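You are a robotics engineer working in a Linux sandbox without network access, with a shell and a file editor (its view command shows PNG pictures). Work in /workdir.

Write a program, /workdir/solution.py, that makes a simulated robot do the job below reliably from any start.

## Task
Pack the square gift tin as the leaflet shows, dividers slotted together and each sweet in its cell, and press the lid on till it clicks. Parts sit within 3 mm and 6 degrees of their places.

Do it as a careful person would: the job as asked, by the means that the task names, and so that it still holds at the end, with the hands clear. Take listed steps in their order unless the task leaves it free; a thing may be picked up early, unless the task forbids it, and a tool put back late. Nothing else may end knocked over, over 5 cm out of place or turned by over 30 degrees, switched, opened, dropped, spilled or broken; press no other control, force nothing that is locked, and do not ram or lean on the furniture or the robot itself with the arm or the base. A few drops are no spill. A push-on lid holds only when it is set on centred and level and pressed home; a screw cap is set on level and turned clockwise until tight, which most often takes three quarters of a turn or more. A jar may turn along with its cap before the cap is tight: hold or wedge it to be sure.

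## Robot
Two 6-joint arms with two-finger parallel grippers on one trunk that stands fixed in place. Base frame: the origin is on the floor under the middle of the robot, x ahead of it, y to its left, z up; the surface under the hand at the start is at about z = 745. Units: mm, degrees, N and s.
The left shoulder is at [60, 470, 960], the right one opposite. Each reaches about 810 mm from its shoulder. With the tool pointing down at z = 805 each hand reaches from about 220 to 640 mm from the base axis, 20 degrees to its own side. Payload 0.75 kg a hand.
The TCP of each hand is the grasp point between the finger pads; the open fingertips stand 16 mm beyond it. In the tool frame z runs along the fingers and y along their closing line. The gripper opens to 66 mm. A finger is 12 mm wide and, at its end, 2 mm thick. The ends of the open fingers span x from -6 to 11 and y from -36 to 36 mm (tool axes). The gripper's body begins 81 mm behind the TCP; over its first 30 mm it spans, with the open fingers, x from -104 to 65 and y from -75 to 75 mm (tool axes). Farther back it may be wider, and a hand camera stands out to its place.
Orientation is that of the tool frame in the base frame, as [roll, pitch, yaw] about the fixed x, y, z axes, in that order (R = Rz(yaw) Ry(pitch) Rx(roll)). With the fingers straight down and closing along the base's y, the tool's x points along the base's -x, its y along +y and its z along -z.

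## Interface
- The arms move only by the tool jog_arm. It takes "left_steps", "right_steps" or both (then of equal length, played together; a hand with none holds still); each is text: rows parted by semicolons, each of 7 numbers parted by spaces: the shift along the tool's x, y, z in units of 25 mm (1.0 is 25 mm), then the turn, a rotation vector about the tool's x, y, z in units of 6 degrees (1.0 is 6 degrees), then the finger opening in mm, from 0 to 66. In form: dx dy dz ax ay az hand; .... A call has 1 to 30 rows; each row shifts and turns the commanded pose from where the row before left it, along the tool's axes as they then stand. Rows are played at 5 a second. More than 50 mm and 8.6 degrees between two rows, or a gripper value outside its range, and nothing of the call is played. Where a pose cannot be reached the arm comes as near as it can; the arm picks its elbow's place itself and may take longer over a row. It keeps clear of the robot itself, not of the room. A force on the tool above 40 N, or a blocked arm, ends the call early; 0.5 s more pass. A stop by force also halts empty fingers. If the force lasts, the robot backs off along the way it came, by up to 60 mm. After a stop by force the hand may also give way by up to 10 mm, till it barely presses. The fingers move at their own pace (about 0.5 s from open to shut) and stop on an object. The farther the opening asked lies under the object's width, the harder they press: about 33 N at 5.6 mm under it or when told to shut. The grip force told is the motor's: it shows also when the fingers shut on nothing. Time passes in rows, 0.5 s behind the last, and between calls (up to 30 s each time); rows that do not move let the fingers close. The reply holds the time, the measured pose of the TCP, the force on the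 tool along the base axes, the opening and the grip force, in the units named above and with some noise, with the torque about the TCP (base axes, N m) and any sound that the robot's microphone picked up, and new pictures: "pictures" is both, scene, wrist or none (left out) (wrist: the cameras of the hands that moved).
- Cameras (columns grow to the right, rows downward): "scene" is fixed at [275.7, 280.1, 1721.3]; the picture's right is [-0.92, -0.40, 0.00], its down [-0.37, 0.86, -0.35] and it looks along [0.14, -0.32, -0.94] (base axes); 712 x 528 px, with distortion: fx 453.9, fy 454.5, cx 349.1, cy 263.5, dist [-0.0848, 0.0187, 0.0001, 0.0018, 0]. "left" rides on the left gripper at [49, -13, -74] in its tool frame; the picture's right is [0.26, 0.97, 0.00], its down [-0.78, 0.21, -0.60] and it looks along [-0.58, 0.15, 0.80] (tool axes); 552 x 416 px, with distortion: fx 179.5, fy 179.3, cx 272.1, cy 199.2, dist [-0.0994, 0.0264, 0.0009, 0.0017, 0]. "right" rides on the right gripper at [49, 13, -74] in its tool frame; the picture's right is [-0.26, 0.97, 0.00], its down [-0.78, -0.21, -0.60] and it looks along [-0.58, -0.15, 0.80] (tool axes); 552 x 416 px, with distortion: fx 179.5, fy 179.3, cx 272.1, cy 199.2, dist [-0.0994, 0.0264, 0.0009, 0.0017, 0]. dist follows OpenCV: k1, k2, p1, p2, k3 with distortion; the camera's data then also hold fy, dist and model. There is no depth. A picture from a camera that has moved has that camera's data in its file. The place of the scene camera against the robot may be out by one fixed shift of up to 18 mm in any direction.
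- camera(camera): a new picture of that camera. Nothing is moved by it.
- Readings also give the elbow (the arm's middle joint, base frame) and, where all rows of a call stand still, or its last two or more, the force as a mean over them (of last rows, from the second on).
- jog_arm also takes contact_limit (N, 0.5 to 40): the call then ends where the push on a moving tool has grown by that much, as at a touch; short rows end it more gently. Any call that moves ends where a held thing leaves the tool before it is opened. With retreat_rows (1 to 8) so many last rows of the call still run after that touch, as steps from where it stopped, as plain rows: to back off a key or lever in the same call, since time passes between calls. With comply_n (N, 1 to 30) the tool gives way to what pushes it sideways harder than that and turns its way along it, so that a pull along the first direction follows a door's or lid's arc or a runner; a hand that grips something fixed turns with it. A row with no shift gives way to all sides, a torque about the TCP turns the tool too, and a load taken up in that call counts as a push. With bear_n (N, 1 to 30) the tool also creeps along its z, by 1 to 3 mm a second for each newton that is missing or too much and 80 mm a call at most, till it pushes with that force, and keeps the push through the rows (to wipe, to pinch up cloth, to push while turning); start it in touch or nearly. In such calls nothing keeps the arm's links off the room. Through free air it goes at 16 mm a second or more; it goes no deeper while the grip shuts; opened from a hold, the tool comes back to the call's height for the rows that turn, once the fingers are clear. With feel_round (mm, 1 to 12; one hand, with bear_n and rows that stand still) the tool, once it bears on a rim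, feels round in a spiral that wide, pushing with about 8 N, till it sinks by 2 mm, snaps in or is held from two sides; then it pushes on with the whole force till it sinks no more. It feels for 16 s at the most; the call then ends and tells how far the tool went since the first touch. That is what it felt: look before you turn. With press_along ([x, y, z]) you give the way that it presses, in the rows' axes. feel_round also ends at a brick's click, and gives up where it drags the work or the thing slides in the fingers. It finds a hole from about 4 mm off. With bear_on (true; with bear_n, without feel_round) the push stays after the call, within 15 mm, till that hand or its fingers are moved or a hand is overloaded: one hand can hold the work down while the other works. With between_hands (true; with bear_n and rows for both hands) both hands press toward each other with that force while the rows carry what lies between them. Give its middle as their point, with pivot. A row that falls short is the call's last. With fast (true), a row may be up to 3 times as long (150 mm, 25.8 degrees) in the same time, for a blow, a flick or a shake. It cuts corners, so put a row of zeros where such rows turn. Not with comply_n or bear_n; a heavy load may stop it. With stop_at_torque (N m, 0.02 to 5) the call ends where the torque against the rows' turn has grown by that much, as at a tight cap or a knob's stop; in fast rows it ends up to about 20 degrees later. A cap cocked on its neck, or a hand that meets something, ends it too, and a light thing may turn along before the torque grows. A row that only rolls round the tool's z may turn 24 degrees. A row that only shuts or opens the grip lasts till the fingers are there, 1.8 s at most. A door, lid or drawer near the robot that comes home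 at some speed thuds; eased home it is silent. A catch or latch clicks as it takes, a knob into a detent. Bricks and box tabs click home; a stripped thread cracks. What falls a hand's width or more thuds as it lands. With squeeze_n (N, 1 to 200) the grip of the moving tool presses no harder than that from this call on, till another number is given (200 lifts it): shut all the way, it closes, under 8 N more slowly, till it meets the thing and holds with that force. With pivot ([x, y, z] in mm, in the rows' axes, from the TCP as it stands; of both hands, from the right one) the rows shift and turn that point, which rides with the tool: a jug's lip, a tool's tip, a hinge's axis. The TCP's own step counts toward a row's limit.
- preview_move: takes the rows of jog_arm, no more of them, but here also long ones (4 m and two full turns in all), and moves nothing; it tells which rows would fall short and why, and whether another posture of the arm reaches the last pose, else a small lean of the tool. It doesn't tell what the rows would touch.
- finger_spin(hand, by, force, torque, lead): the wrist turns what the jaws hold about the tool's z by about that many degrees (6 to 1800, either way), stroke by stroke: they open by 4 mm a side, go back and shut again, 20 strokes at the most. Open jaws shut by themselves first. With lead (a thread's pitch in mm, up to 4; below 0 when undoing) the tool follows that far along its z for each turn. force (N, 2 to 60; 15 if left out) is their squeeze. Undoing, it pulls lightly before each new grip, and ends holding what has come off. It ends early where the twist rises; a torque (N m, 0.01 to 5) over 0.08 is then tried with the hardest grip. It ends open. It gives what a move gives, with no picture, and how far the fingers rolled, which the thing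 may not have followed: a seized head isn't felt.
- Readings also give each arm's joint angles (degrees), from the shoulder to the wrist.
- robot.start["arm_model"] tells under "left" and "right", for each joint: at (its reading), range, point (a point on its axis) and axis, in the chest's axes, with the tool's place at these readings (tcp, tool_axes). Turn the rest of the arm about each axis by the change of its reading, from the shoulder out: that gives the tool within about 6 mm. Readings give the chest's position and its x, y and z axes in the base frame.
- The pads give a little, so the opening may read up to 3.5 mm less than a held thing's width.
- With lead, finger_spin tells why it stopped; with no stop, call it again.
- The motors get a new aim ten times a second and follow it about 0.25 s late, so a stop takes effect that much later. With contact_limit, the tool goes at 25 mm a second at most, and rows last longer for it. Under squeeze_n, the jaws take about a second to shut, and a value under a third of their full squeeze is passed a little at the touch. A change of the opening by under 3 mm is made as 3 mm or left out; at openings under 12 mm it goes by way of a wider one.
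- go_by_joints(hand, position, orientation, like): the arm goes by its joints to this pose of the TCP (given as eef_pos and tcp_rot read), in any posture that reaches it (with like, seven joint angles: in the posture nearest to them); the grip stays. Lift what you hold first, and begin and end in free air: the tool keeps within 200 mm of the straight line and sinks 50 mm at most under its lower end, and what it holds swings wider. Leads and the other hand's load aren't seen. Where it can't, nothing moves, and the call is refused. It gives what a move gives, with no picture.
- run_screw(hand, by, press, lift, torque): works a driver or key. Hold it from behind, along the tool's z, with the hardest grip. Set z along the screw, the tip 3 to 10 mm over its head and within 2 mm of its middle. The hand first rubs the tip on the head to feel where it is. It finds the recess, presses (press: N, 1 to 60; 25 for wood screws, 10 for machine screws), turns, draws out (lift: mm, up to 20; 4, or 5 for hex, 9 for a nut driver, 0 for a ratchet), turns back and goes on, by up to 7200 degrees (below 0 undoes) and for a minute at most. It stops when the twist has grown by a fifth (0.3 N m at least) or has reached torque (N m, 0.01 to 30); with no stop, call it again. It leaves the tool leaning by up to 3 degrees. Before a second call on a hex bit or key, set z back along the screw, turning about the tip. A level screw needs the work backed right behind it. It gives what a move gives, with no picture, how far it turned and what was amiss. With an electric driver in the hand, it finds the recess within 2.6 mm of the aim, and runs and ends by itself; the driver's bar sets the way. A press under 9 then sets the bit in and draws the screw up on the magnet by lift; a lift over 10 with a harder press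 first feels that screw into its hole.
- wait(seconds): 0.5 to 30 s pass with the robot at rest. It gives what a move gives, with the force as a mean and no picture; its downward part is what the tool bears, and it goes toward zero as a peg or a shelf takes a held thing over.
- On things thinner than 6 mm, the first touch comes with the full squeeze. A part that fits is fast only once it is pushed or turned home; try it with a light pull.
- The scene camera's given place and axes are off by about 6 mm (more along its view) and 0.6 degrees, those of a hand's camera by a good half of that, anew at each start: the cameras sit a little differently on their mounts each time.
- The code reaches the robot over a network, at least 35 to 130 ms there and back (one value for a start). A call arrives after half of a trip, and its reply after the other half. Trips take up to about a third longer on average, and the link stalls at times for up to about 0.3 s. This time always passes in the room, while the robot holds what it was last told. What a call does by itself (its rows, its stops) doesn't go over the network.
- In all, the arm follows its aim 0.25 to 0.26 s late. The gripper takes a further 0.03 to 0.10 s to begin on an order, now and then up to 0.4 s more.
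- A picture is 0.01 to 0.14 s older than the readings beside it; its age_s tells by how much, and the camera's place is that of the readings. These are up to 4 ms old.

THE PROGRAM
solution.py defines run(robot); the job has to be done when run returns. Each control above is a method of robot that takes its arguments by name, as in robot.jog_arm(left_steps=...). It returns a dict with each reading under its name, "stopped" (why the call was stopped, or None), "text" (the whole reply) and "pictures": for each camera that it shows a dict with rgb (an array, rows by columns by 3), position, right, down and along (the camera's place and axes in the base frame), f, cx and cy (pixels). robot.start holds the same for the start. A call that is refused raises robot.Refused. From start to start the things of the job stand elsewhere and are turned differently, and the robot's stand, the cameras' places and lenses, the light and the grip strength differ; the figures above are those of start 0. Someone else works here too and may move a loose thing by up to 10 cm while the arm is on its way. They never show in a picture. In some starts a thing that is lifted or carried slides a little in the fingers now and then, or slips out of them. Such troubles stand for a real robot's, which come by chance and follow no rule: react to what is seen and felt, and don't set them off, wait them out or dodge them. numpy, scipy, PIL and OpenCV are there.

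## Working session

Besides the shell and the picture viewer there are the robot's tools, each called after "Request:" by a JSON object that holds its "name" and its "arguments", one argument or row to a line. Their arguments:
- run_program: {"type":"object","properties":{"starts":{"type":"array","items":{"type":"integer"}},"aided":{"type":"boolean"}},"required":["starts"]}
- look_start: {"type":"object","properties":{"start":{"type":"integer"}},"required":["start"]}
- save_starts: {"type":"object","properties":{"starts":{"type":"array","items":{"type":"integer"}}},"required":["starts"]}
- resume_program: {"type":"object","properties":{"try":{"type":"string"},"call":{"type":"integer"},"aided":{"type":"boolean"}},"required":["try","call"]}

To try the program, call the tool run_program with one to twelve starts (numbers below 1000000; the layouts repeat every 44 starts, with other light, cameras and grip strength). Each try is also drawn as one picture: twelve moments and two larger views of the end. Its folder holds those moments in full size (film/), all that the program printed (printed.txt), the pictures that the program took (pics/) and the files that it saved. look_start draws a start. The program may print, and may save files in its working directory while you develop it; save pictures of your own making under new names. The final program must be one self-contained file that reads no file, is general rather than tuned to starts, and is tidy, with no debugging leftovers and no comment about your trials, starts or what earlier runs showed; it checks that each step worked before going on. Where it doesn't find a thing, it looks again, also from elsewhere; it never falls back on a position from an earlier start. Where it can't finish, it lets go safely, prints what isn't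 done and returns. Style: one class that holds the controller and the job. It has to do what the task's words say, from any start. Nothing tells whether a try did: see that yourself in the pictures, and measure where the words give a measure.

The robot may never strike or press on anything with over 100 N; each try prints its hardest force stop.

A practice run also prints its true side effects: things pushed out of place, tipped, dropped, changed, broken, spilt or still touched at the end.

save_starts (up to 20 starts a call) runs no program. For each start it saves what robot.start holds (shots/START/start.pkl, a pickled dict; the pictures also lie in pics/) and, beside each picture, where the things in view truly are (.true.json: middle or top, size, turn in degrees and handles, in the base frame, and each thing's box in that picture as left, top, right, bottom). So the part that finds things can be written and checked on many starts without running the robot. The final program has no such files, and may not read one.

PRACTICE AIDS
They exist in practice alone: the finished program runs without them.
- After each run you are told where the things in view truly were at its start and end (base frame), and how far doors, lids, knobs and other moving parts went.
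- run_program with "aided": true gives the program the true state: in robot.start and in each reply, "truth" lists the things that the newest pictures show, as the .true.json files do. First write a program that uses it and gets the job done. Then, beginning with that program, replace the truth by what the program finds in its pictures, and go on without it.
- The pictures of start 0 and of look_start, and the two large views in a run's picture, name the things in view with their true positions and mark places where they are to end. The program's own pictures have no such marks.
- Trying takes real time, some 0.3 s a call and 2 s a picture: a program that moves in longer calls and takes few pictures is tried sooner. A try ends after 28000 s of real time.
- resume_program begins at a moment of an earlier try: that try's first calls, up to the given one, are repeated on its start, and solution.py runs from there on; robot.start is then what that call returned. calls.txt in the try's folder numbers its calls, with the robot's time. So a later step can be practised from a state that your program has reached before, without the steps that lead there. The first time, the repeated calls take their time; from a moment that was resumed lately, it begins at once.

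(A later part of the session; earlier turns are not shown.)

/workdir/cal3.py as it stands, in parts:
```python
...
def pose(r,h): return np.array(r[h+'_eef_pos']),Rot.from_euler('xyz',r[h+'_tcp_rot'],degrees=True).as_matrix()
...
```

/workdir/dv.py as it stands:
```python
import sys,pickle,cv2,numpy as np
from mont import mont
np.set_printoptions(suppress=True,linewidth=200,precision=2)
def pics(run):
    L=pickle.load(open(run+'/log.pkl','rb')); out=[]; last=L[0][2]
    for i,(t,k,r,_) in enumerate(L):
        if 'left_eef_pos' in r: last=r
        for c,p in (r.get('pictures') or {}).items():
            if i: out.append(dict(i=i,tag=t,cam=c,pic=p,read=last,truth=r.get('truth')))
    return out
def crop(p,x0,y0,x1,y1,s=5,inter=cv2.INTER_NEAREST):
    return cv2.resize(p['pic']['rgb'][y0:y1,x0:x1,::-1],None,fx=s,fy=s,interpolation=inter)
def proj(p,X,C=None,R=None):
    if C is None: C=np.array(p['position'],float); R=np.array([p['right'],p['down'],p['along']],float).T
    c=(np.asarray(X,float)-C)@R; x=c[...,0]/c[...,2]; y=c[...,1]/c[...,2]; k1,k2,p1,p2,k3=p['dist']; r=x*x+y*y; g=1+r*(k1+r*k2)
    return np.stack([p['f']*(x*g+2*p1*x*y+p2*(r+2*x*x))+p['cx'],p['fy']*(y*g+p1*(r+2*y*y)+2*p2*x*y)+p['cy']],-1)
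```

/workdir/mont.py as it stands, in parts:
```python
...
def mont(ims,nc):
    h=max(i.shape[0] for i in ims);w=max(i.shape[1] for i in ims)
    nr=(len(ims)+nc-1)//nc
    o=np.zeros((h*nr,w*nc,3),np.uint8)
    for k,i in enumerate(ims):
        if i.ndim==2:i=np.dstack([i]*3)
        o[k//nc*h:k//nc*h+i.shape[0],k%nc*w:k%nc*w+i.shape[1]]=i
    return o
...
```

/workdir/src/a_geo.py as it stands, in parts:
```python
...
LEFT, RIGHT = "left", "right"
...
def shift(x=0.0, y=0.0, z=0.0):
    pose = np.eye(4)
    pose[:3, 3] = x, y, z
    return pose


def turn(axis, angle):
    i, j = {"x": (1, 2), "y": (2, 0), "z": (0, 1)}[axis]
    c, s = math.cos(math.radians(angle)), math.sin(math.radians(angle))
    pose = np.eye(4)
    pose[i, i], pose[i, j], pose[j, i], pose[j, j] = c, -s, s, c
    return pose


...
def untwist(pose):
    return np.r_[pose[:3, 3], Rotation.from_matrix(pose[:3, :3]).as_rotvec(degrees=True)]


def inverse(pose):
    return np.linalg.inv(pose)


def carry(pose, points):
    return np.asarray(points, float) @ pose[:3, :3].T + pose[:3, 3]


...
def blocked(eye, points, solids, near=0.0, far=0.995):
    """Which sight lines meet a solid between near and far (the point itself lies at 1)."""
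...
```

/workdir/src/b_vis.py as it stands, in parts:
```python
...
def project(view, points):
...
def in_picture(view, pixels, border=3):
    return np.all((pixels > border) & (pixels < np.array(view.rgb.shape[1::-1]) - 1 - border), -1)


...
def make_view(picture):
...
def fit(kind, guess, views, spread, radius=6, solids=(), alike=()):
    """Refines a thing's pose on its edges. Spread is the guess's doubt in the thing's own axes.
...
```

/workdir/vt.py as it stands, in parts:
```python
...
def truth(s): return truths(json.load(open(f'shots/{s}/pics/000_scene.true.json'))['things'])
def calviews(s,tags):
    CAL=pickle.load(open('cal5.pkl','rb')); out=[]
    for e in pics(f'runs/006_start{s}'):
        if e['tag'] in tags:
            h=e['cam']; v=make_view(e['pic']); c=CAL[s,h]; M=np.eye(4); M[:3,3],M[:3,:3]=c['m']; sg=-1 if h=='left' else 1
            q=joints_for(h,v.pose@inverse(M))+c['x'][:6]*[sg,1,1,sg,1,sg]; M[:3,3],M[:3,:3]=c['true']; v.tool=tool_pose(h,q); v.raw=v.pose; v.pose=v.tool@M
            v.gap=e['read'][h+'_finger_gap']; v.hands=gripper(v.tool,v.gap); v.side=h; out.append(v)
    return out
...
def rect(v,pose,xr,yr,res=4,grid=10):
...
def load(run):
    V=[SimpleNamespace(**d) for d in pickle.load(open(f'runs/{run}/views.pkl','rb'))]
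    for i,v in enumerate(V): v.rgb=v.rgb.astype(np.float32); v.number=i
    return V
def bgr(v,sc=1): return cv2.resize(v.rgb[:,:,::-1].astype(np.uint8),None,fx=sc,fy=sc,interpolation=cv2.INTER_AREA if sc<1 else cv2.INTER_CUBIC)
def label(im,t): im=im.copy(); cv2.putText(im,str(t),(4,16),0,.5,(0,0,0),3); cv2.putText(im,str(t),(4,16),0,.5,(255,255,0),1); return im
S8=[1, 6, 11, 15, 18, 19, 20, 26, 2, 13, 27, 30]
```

View /workdir/v/a.png

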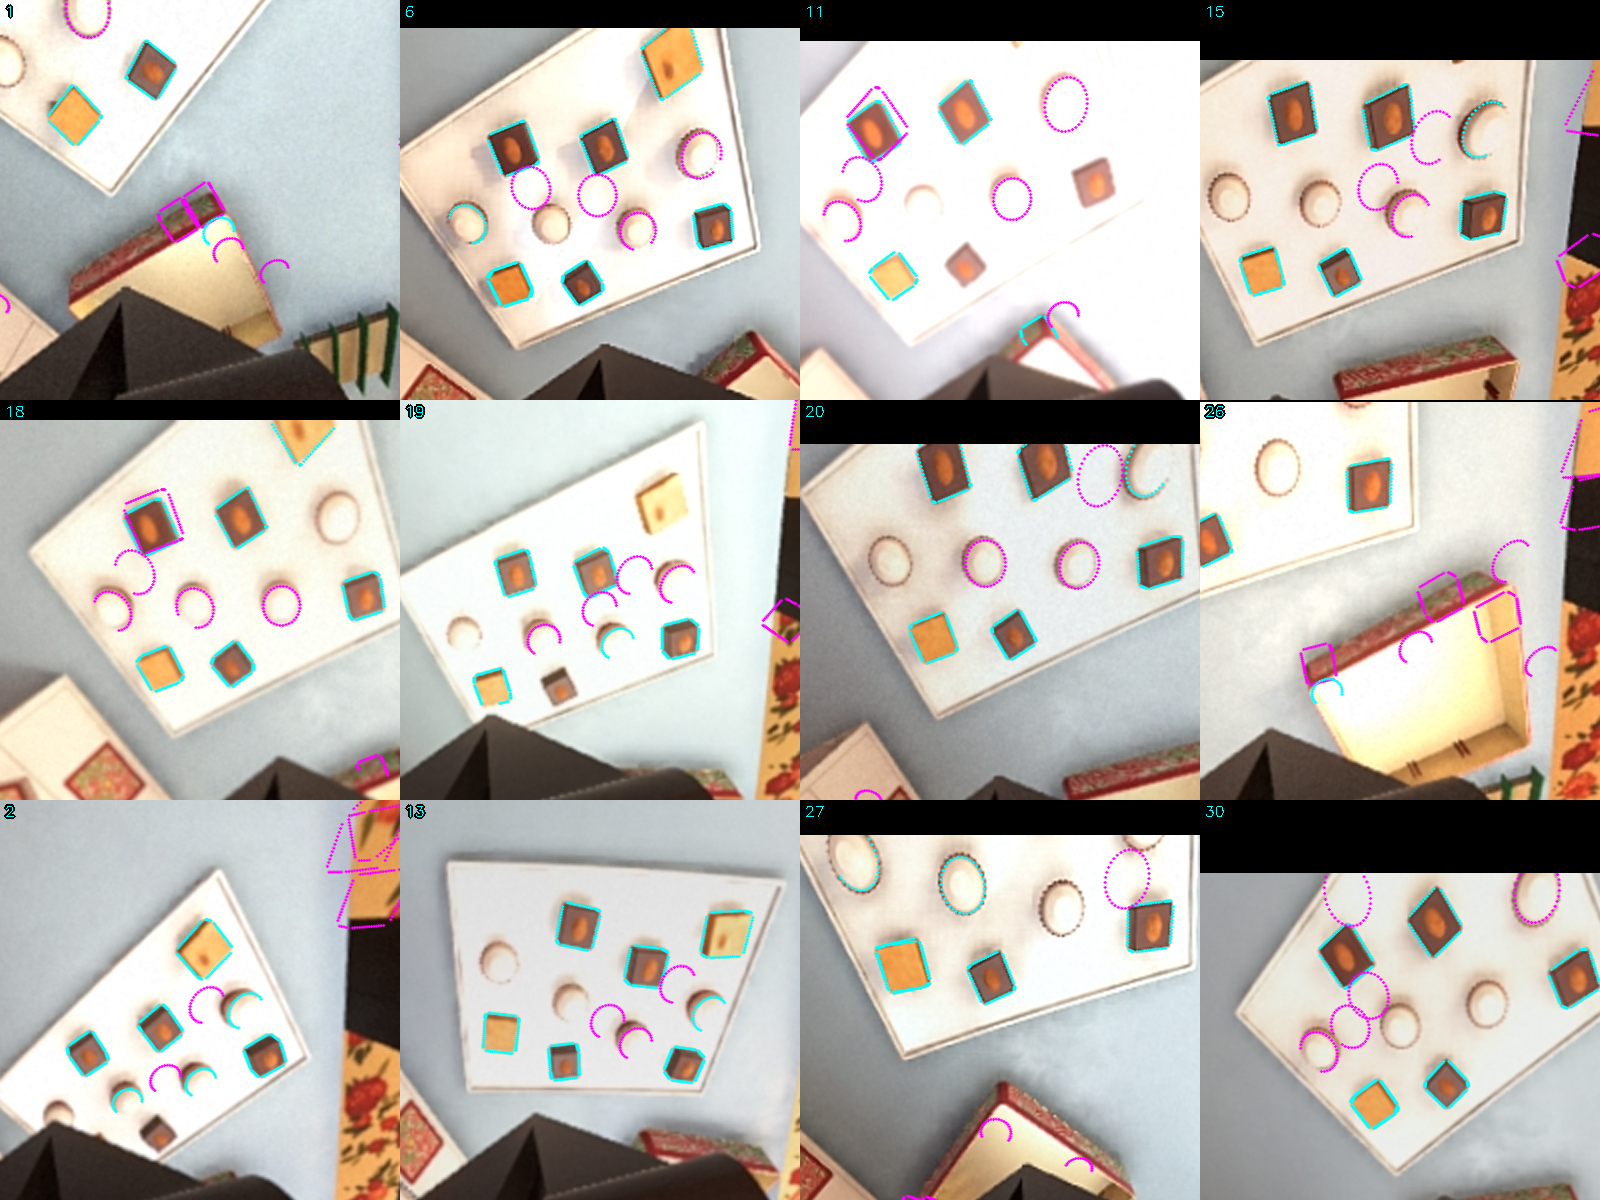

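```bash
cd /workdir && cat > t7.py <<'E'
from vt import *
for s in S8:
    V=load(f'008_start{s}'); d=pickle.load(open(f'shots/{s}/start.pkl','rb')); t=str(s)
    for side in(LEFT,RIGHT):
        I=[d['pictures'][side]['rgb'].astype(float)]+[v.rgb for v in V if v.side==side]
        t+=' | '+' '.join('%d/%d/%d'%(i.mean(),np.percentile(i.mean(2),15),100*(i.min(2)>248).mean()) for i in I)
    print(t)
ims=[]
for s in(31,16,4):
    T=truth(s); V=calviews(s,('tray',)); C=[]
    for p in T['snowball']:
        f=fit('snowball',p,V,[3,3,2,.1,.1,.1],8); print(untwist(inverse(p)@f.pose)[:3],round(f.share,2),end=' ')
        for v in V:
            K=carry(f.pose,[(20,20,16),(-20,20,16),(20,-20,16),(-20,-20,16)]); e=v.pose[:3,3]-f.pose[:3,3]
            if in_picture(v,project(v,K)).all() and not blocked(v.pose[:3,3],K,v.hands).any():
                el=np.degrees(np.arctan2(e[2],np.hypot(*e[:2]))); C.append((el,label(rect(v,shift(*f.pose[:3,3])@shift(z=16)@turn('z',np.degrees(np.arctan2(e[1],e[0]))+90),(-32,32),(-32,32),5),'%d %d'%(el,np.linalg.norm(e)))))
    C.sort(key=lambda c:c[0]); ims+=[C[int(i)][1] for i in np.linspace(0,len(C)-1,6)]; print()
cv2.imwrite('v/a.png',mont(ims,6))
E
python t7.py
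```

```text
1 | 92/25/0 75/28/0 82/27/0 82/26/0 96/18/0 | 110/31/1 88/22/1 115/26/4 107/27/2 95/26/0
6 | 81/21/0 82/33/0 87/27/0 80/26/0 94/23/0 | 92/29/0 74/22/0 85/21/0 93/22/1 95/23/0
11 | 101/28/0 90/34/0 89/24/0 98/30/0 103/26/0 | 104/36/11 110/35/6 120/30/11 113/25/12 122/33/11
15 | 93/22/0 75/28/0 79/22/0 73/19/0 87/17/0 | 93/24/0 80/20/0 91/19/0 92/19/0 105/24/1
18 | 124/45/13 127/54/7 120/48/2 131/54/6 136/36/16 | 105/31/0 91/24/0 103/23/0 115/24/0 119/29/0
19 | 89/22/0 67/22/0 81/19/0 87/18/0 96/18/1 | 97/33/1 89/30/2 95/27/1 106/26/3 101/27/2
20 | 81/18/0 80/30/0 74/21/0 76/20/0 89/16/0 | 85/24/0 80/21/0 88/19/0 89/19/0 98/24/0
26 | 103/24/0 76/21/0 74/16/0 79/17/0 96/17/0 | 109/31/0 90/23/0 115/27/3 112/30/3 111/32/2
2 | 104/24/2 76/29/0 78/21/0 82/22/0 98/21/0 | 91/24/0 72/21/0 84/21/0 93/20/2 101/21/1
13 | 129/35/0 94/39/0 103/38/0 110/41/0 110/26/0 | 119/40/3 100/29/3 107/27/1 104/22/0 111/25/0
27 | 103/26/2 94/36/1 97/32/0 92/29/0 100/23/0 | 111/35/10 95/27/3 104/22/0 92/20/1 111/31/4
30 | 85/23/0 77/30/0 83/25/0 84/24/0 91/18/0 | 97/29/0 75/19/0 87/18/1 87/18/0 96/23/1
[-0.62  1.96  1.07] 0.77 [-0.98  2.3   0.9 ] 0.54 [-1.37  1.42  0.64] 0.6 [-1.61  1.78  0.94] 0.66 
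[ 0.41 -1.04  0.73] 0.77 [ 0.08 -0.77  1.42] 0.67 [0.69 0.08 0.64] 0.62 [ 0.05 -0.73  0.61] 0.8 
[-1.14  0.28  0.38] 0.7 [-1.77  0.63  0.02] 0.51 [-1.25  0.21 -0.18] 0.47 [-1.85  1.18 -0.5 ] 0.72 
```

View /workdir/v/a.png

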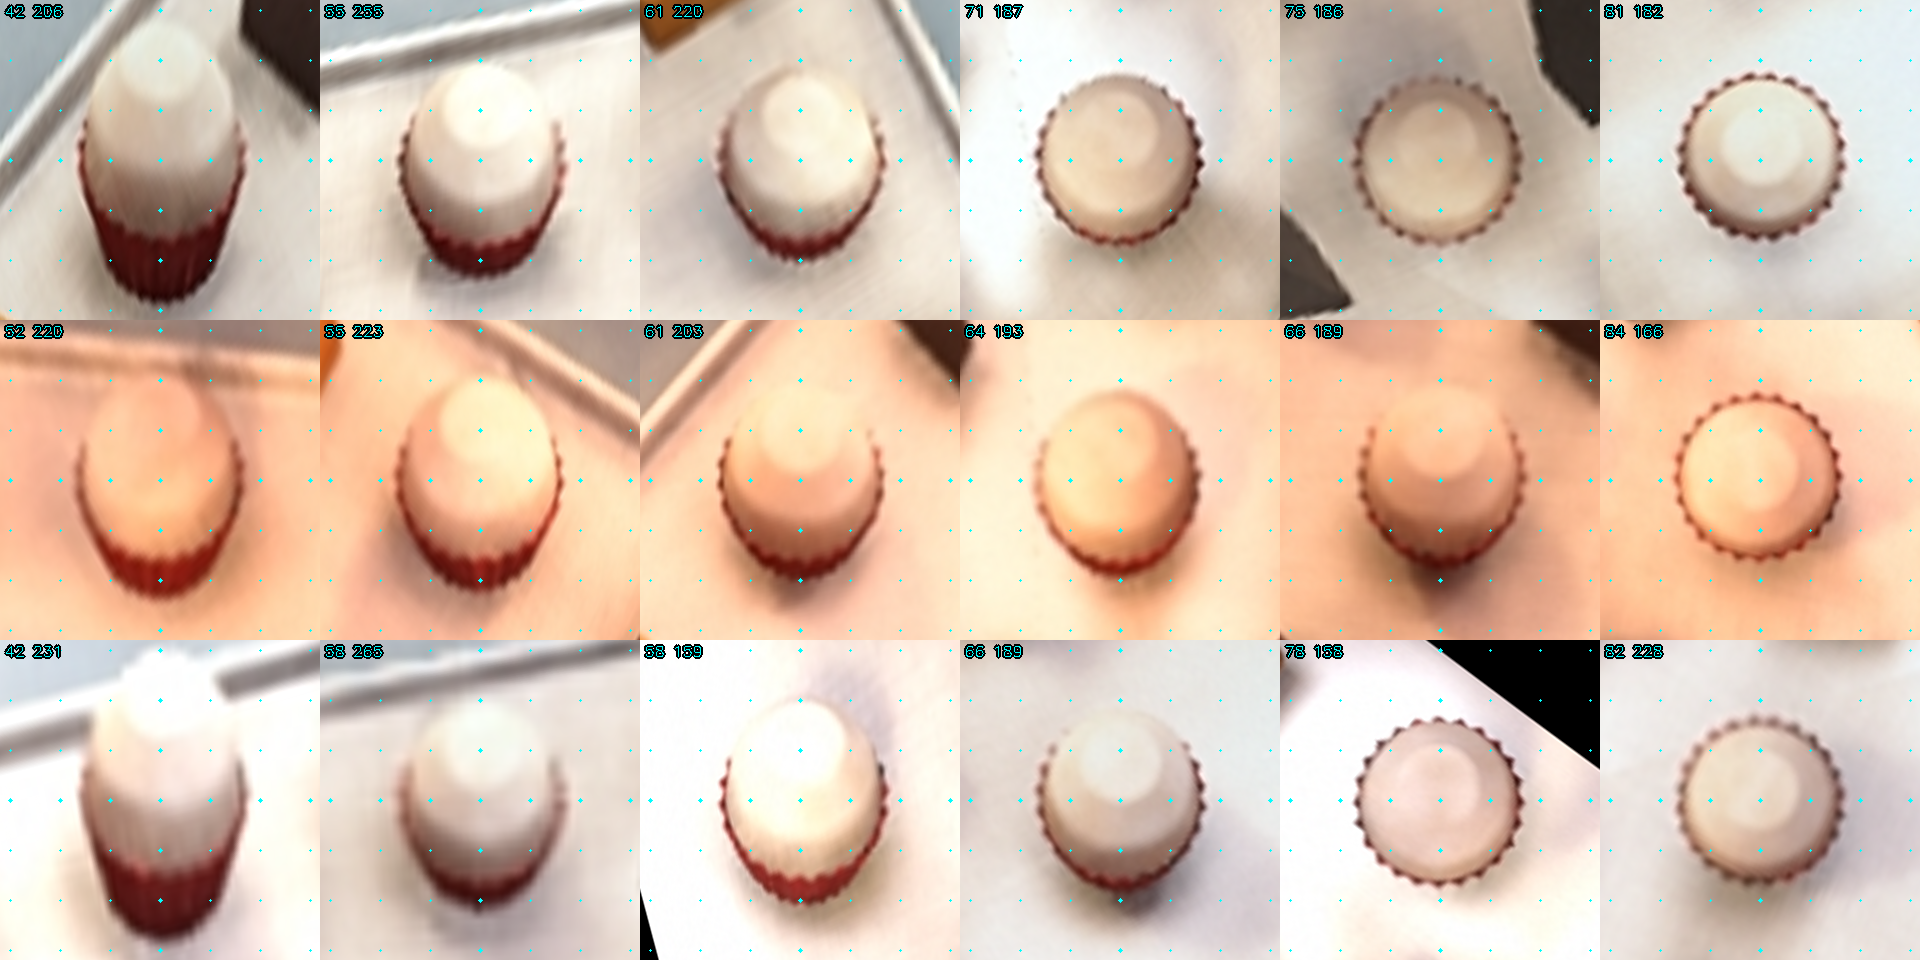

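```bash
cd /workdir && cat > t8.py <<'E'
from vt import *
ims=[]
G=np.stack(np.meshgrid(np.arange(360,640,8.),np.arange(-400,400,8.),[745.]),-1).reshape(-1,3)
for s in range(32):
    d=pickle.load(open(f'shots/{s}/start.pkl','rb')); v=make_view(d['pictures'][RIGHT])
    ims.append(label(bgr(v,.45)[:150],s))
cv2.imwrite('v/a.png',mont(ims,8))
E
python t8.py
```

```text
(no output)
```

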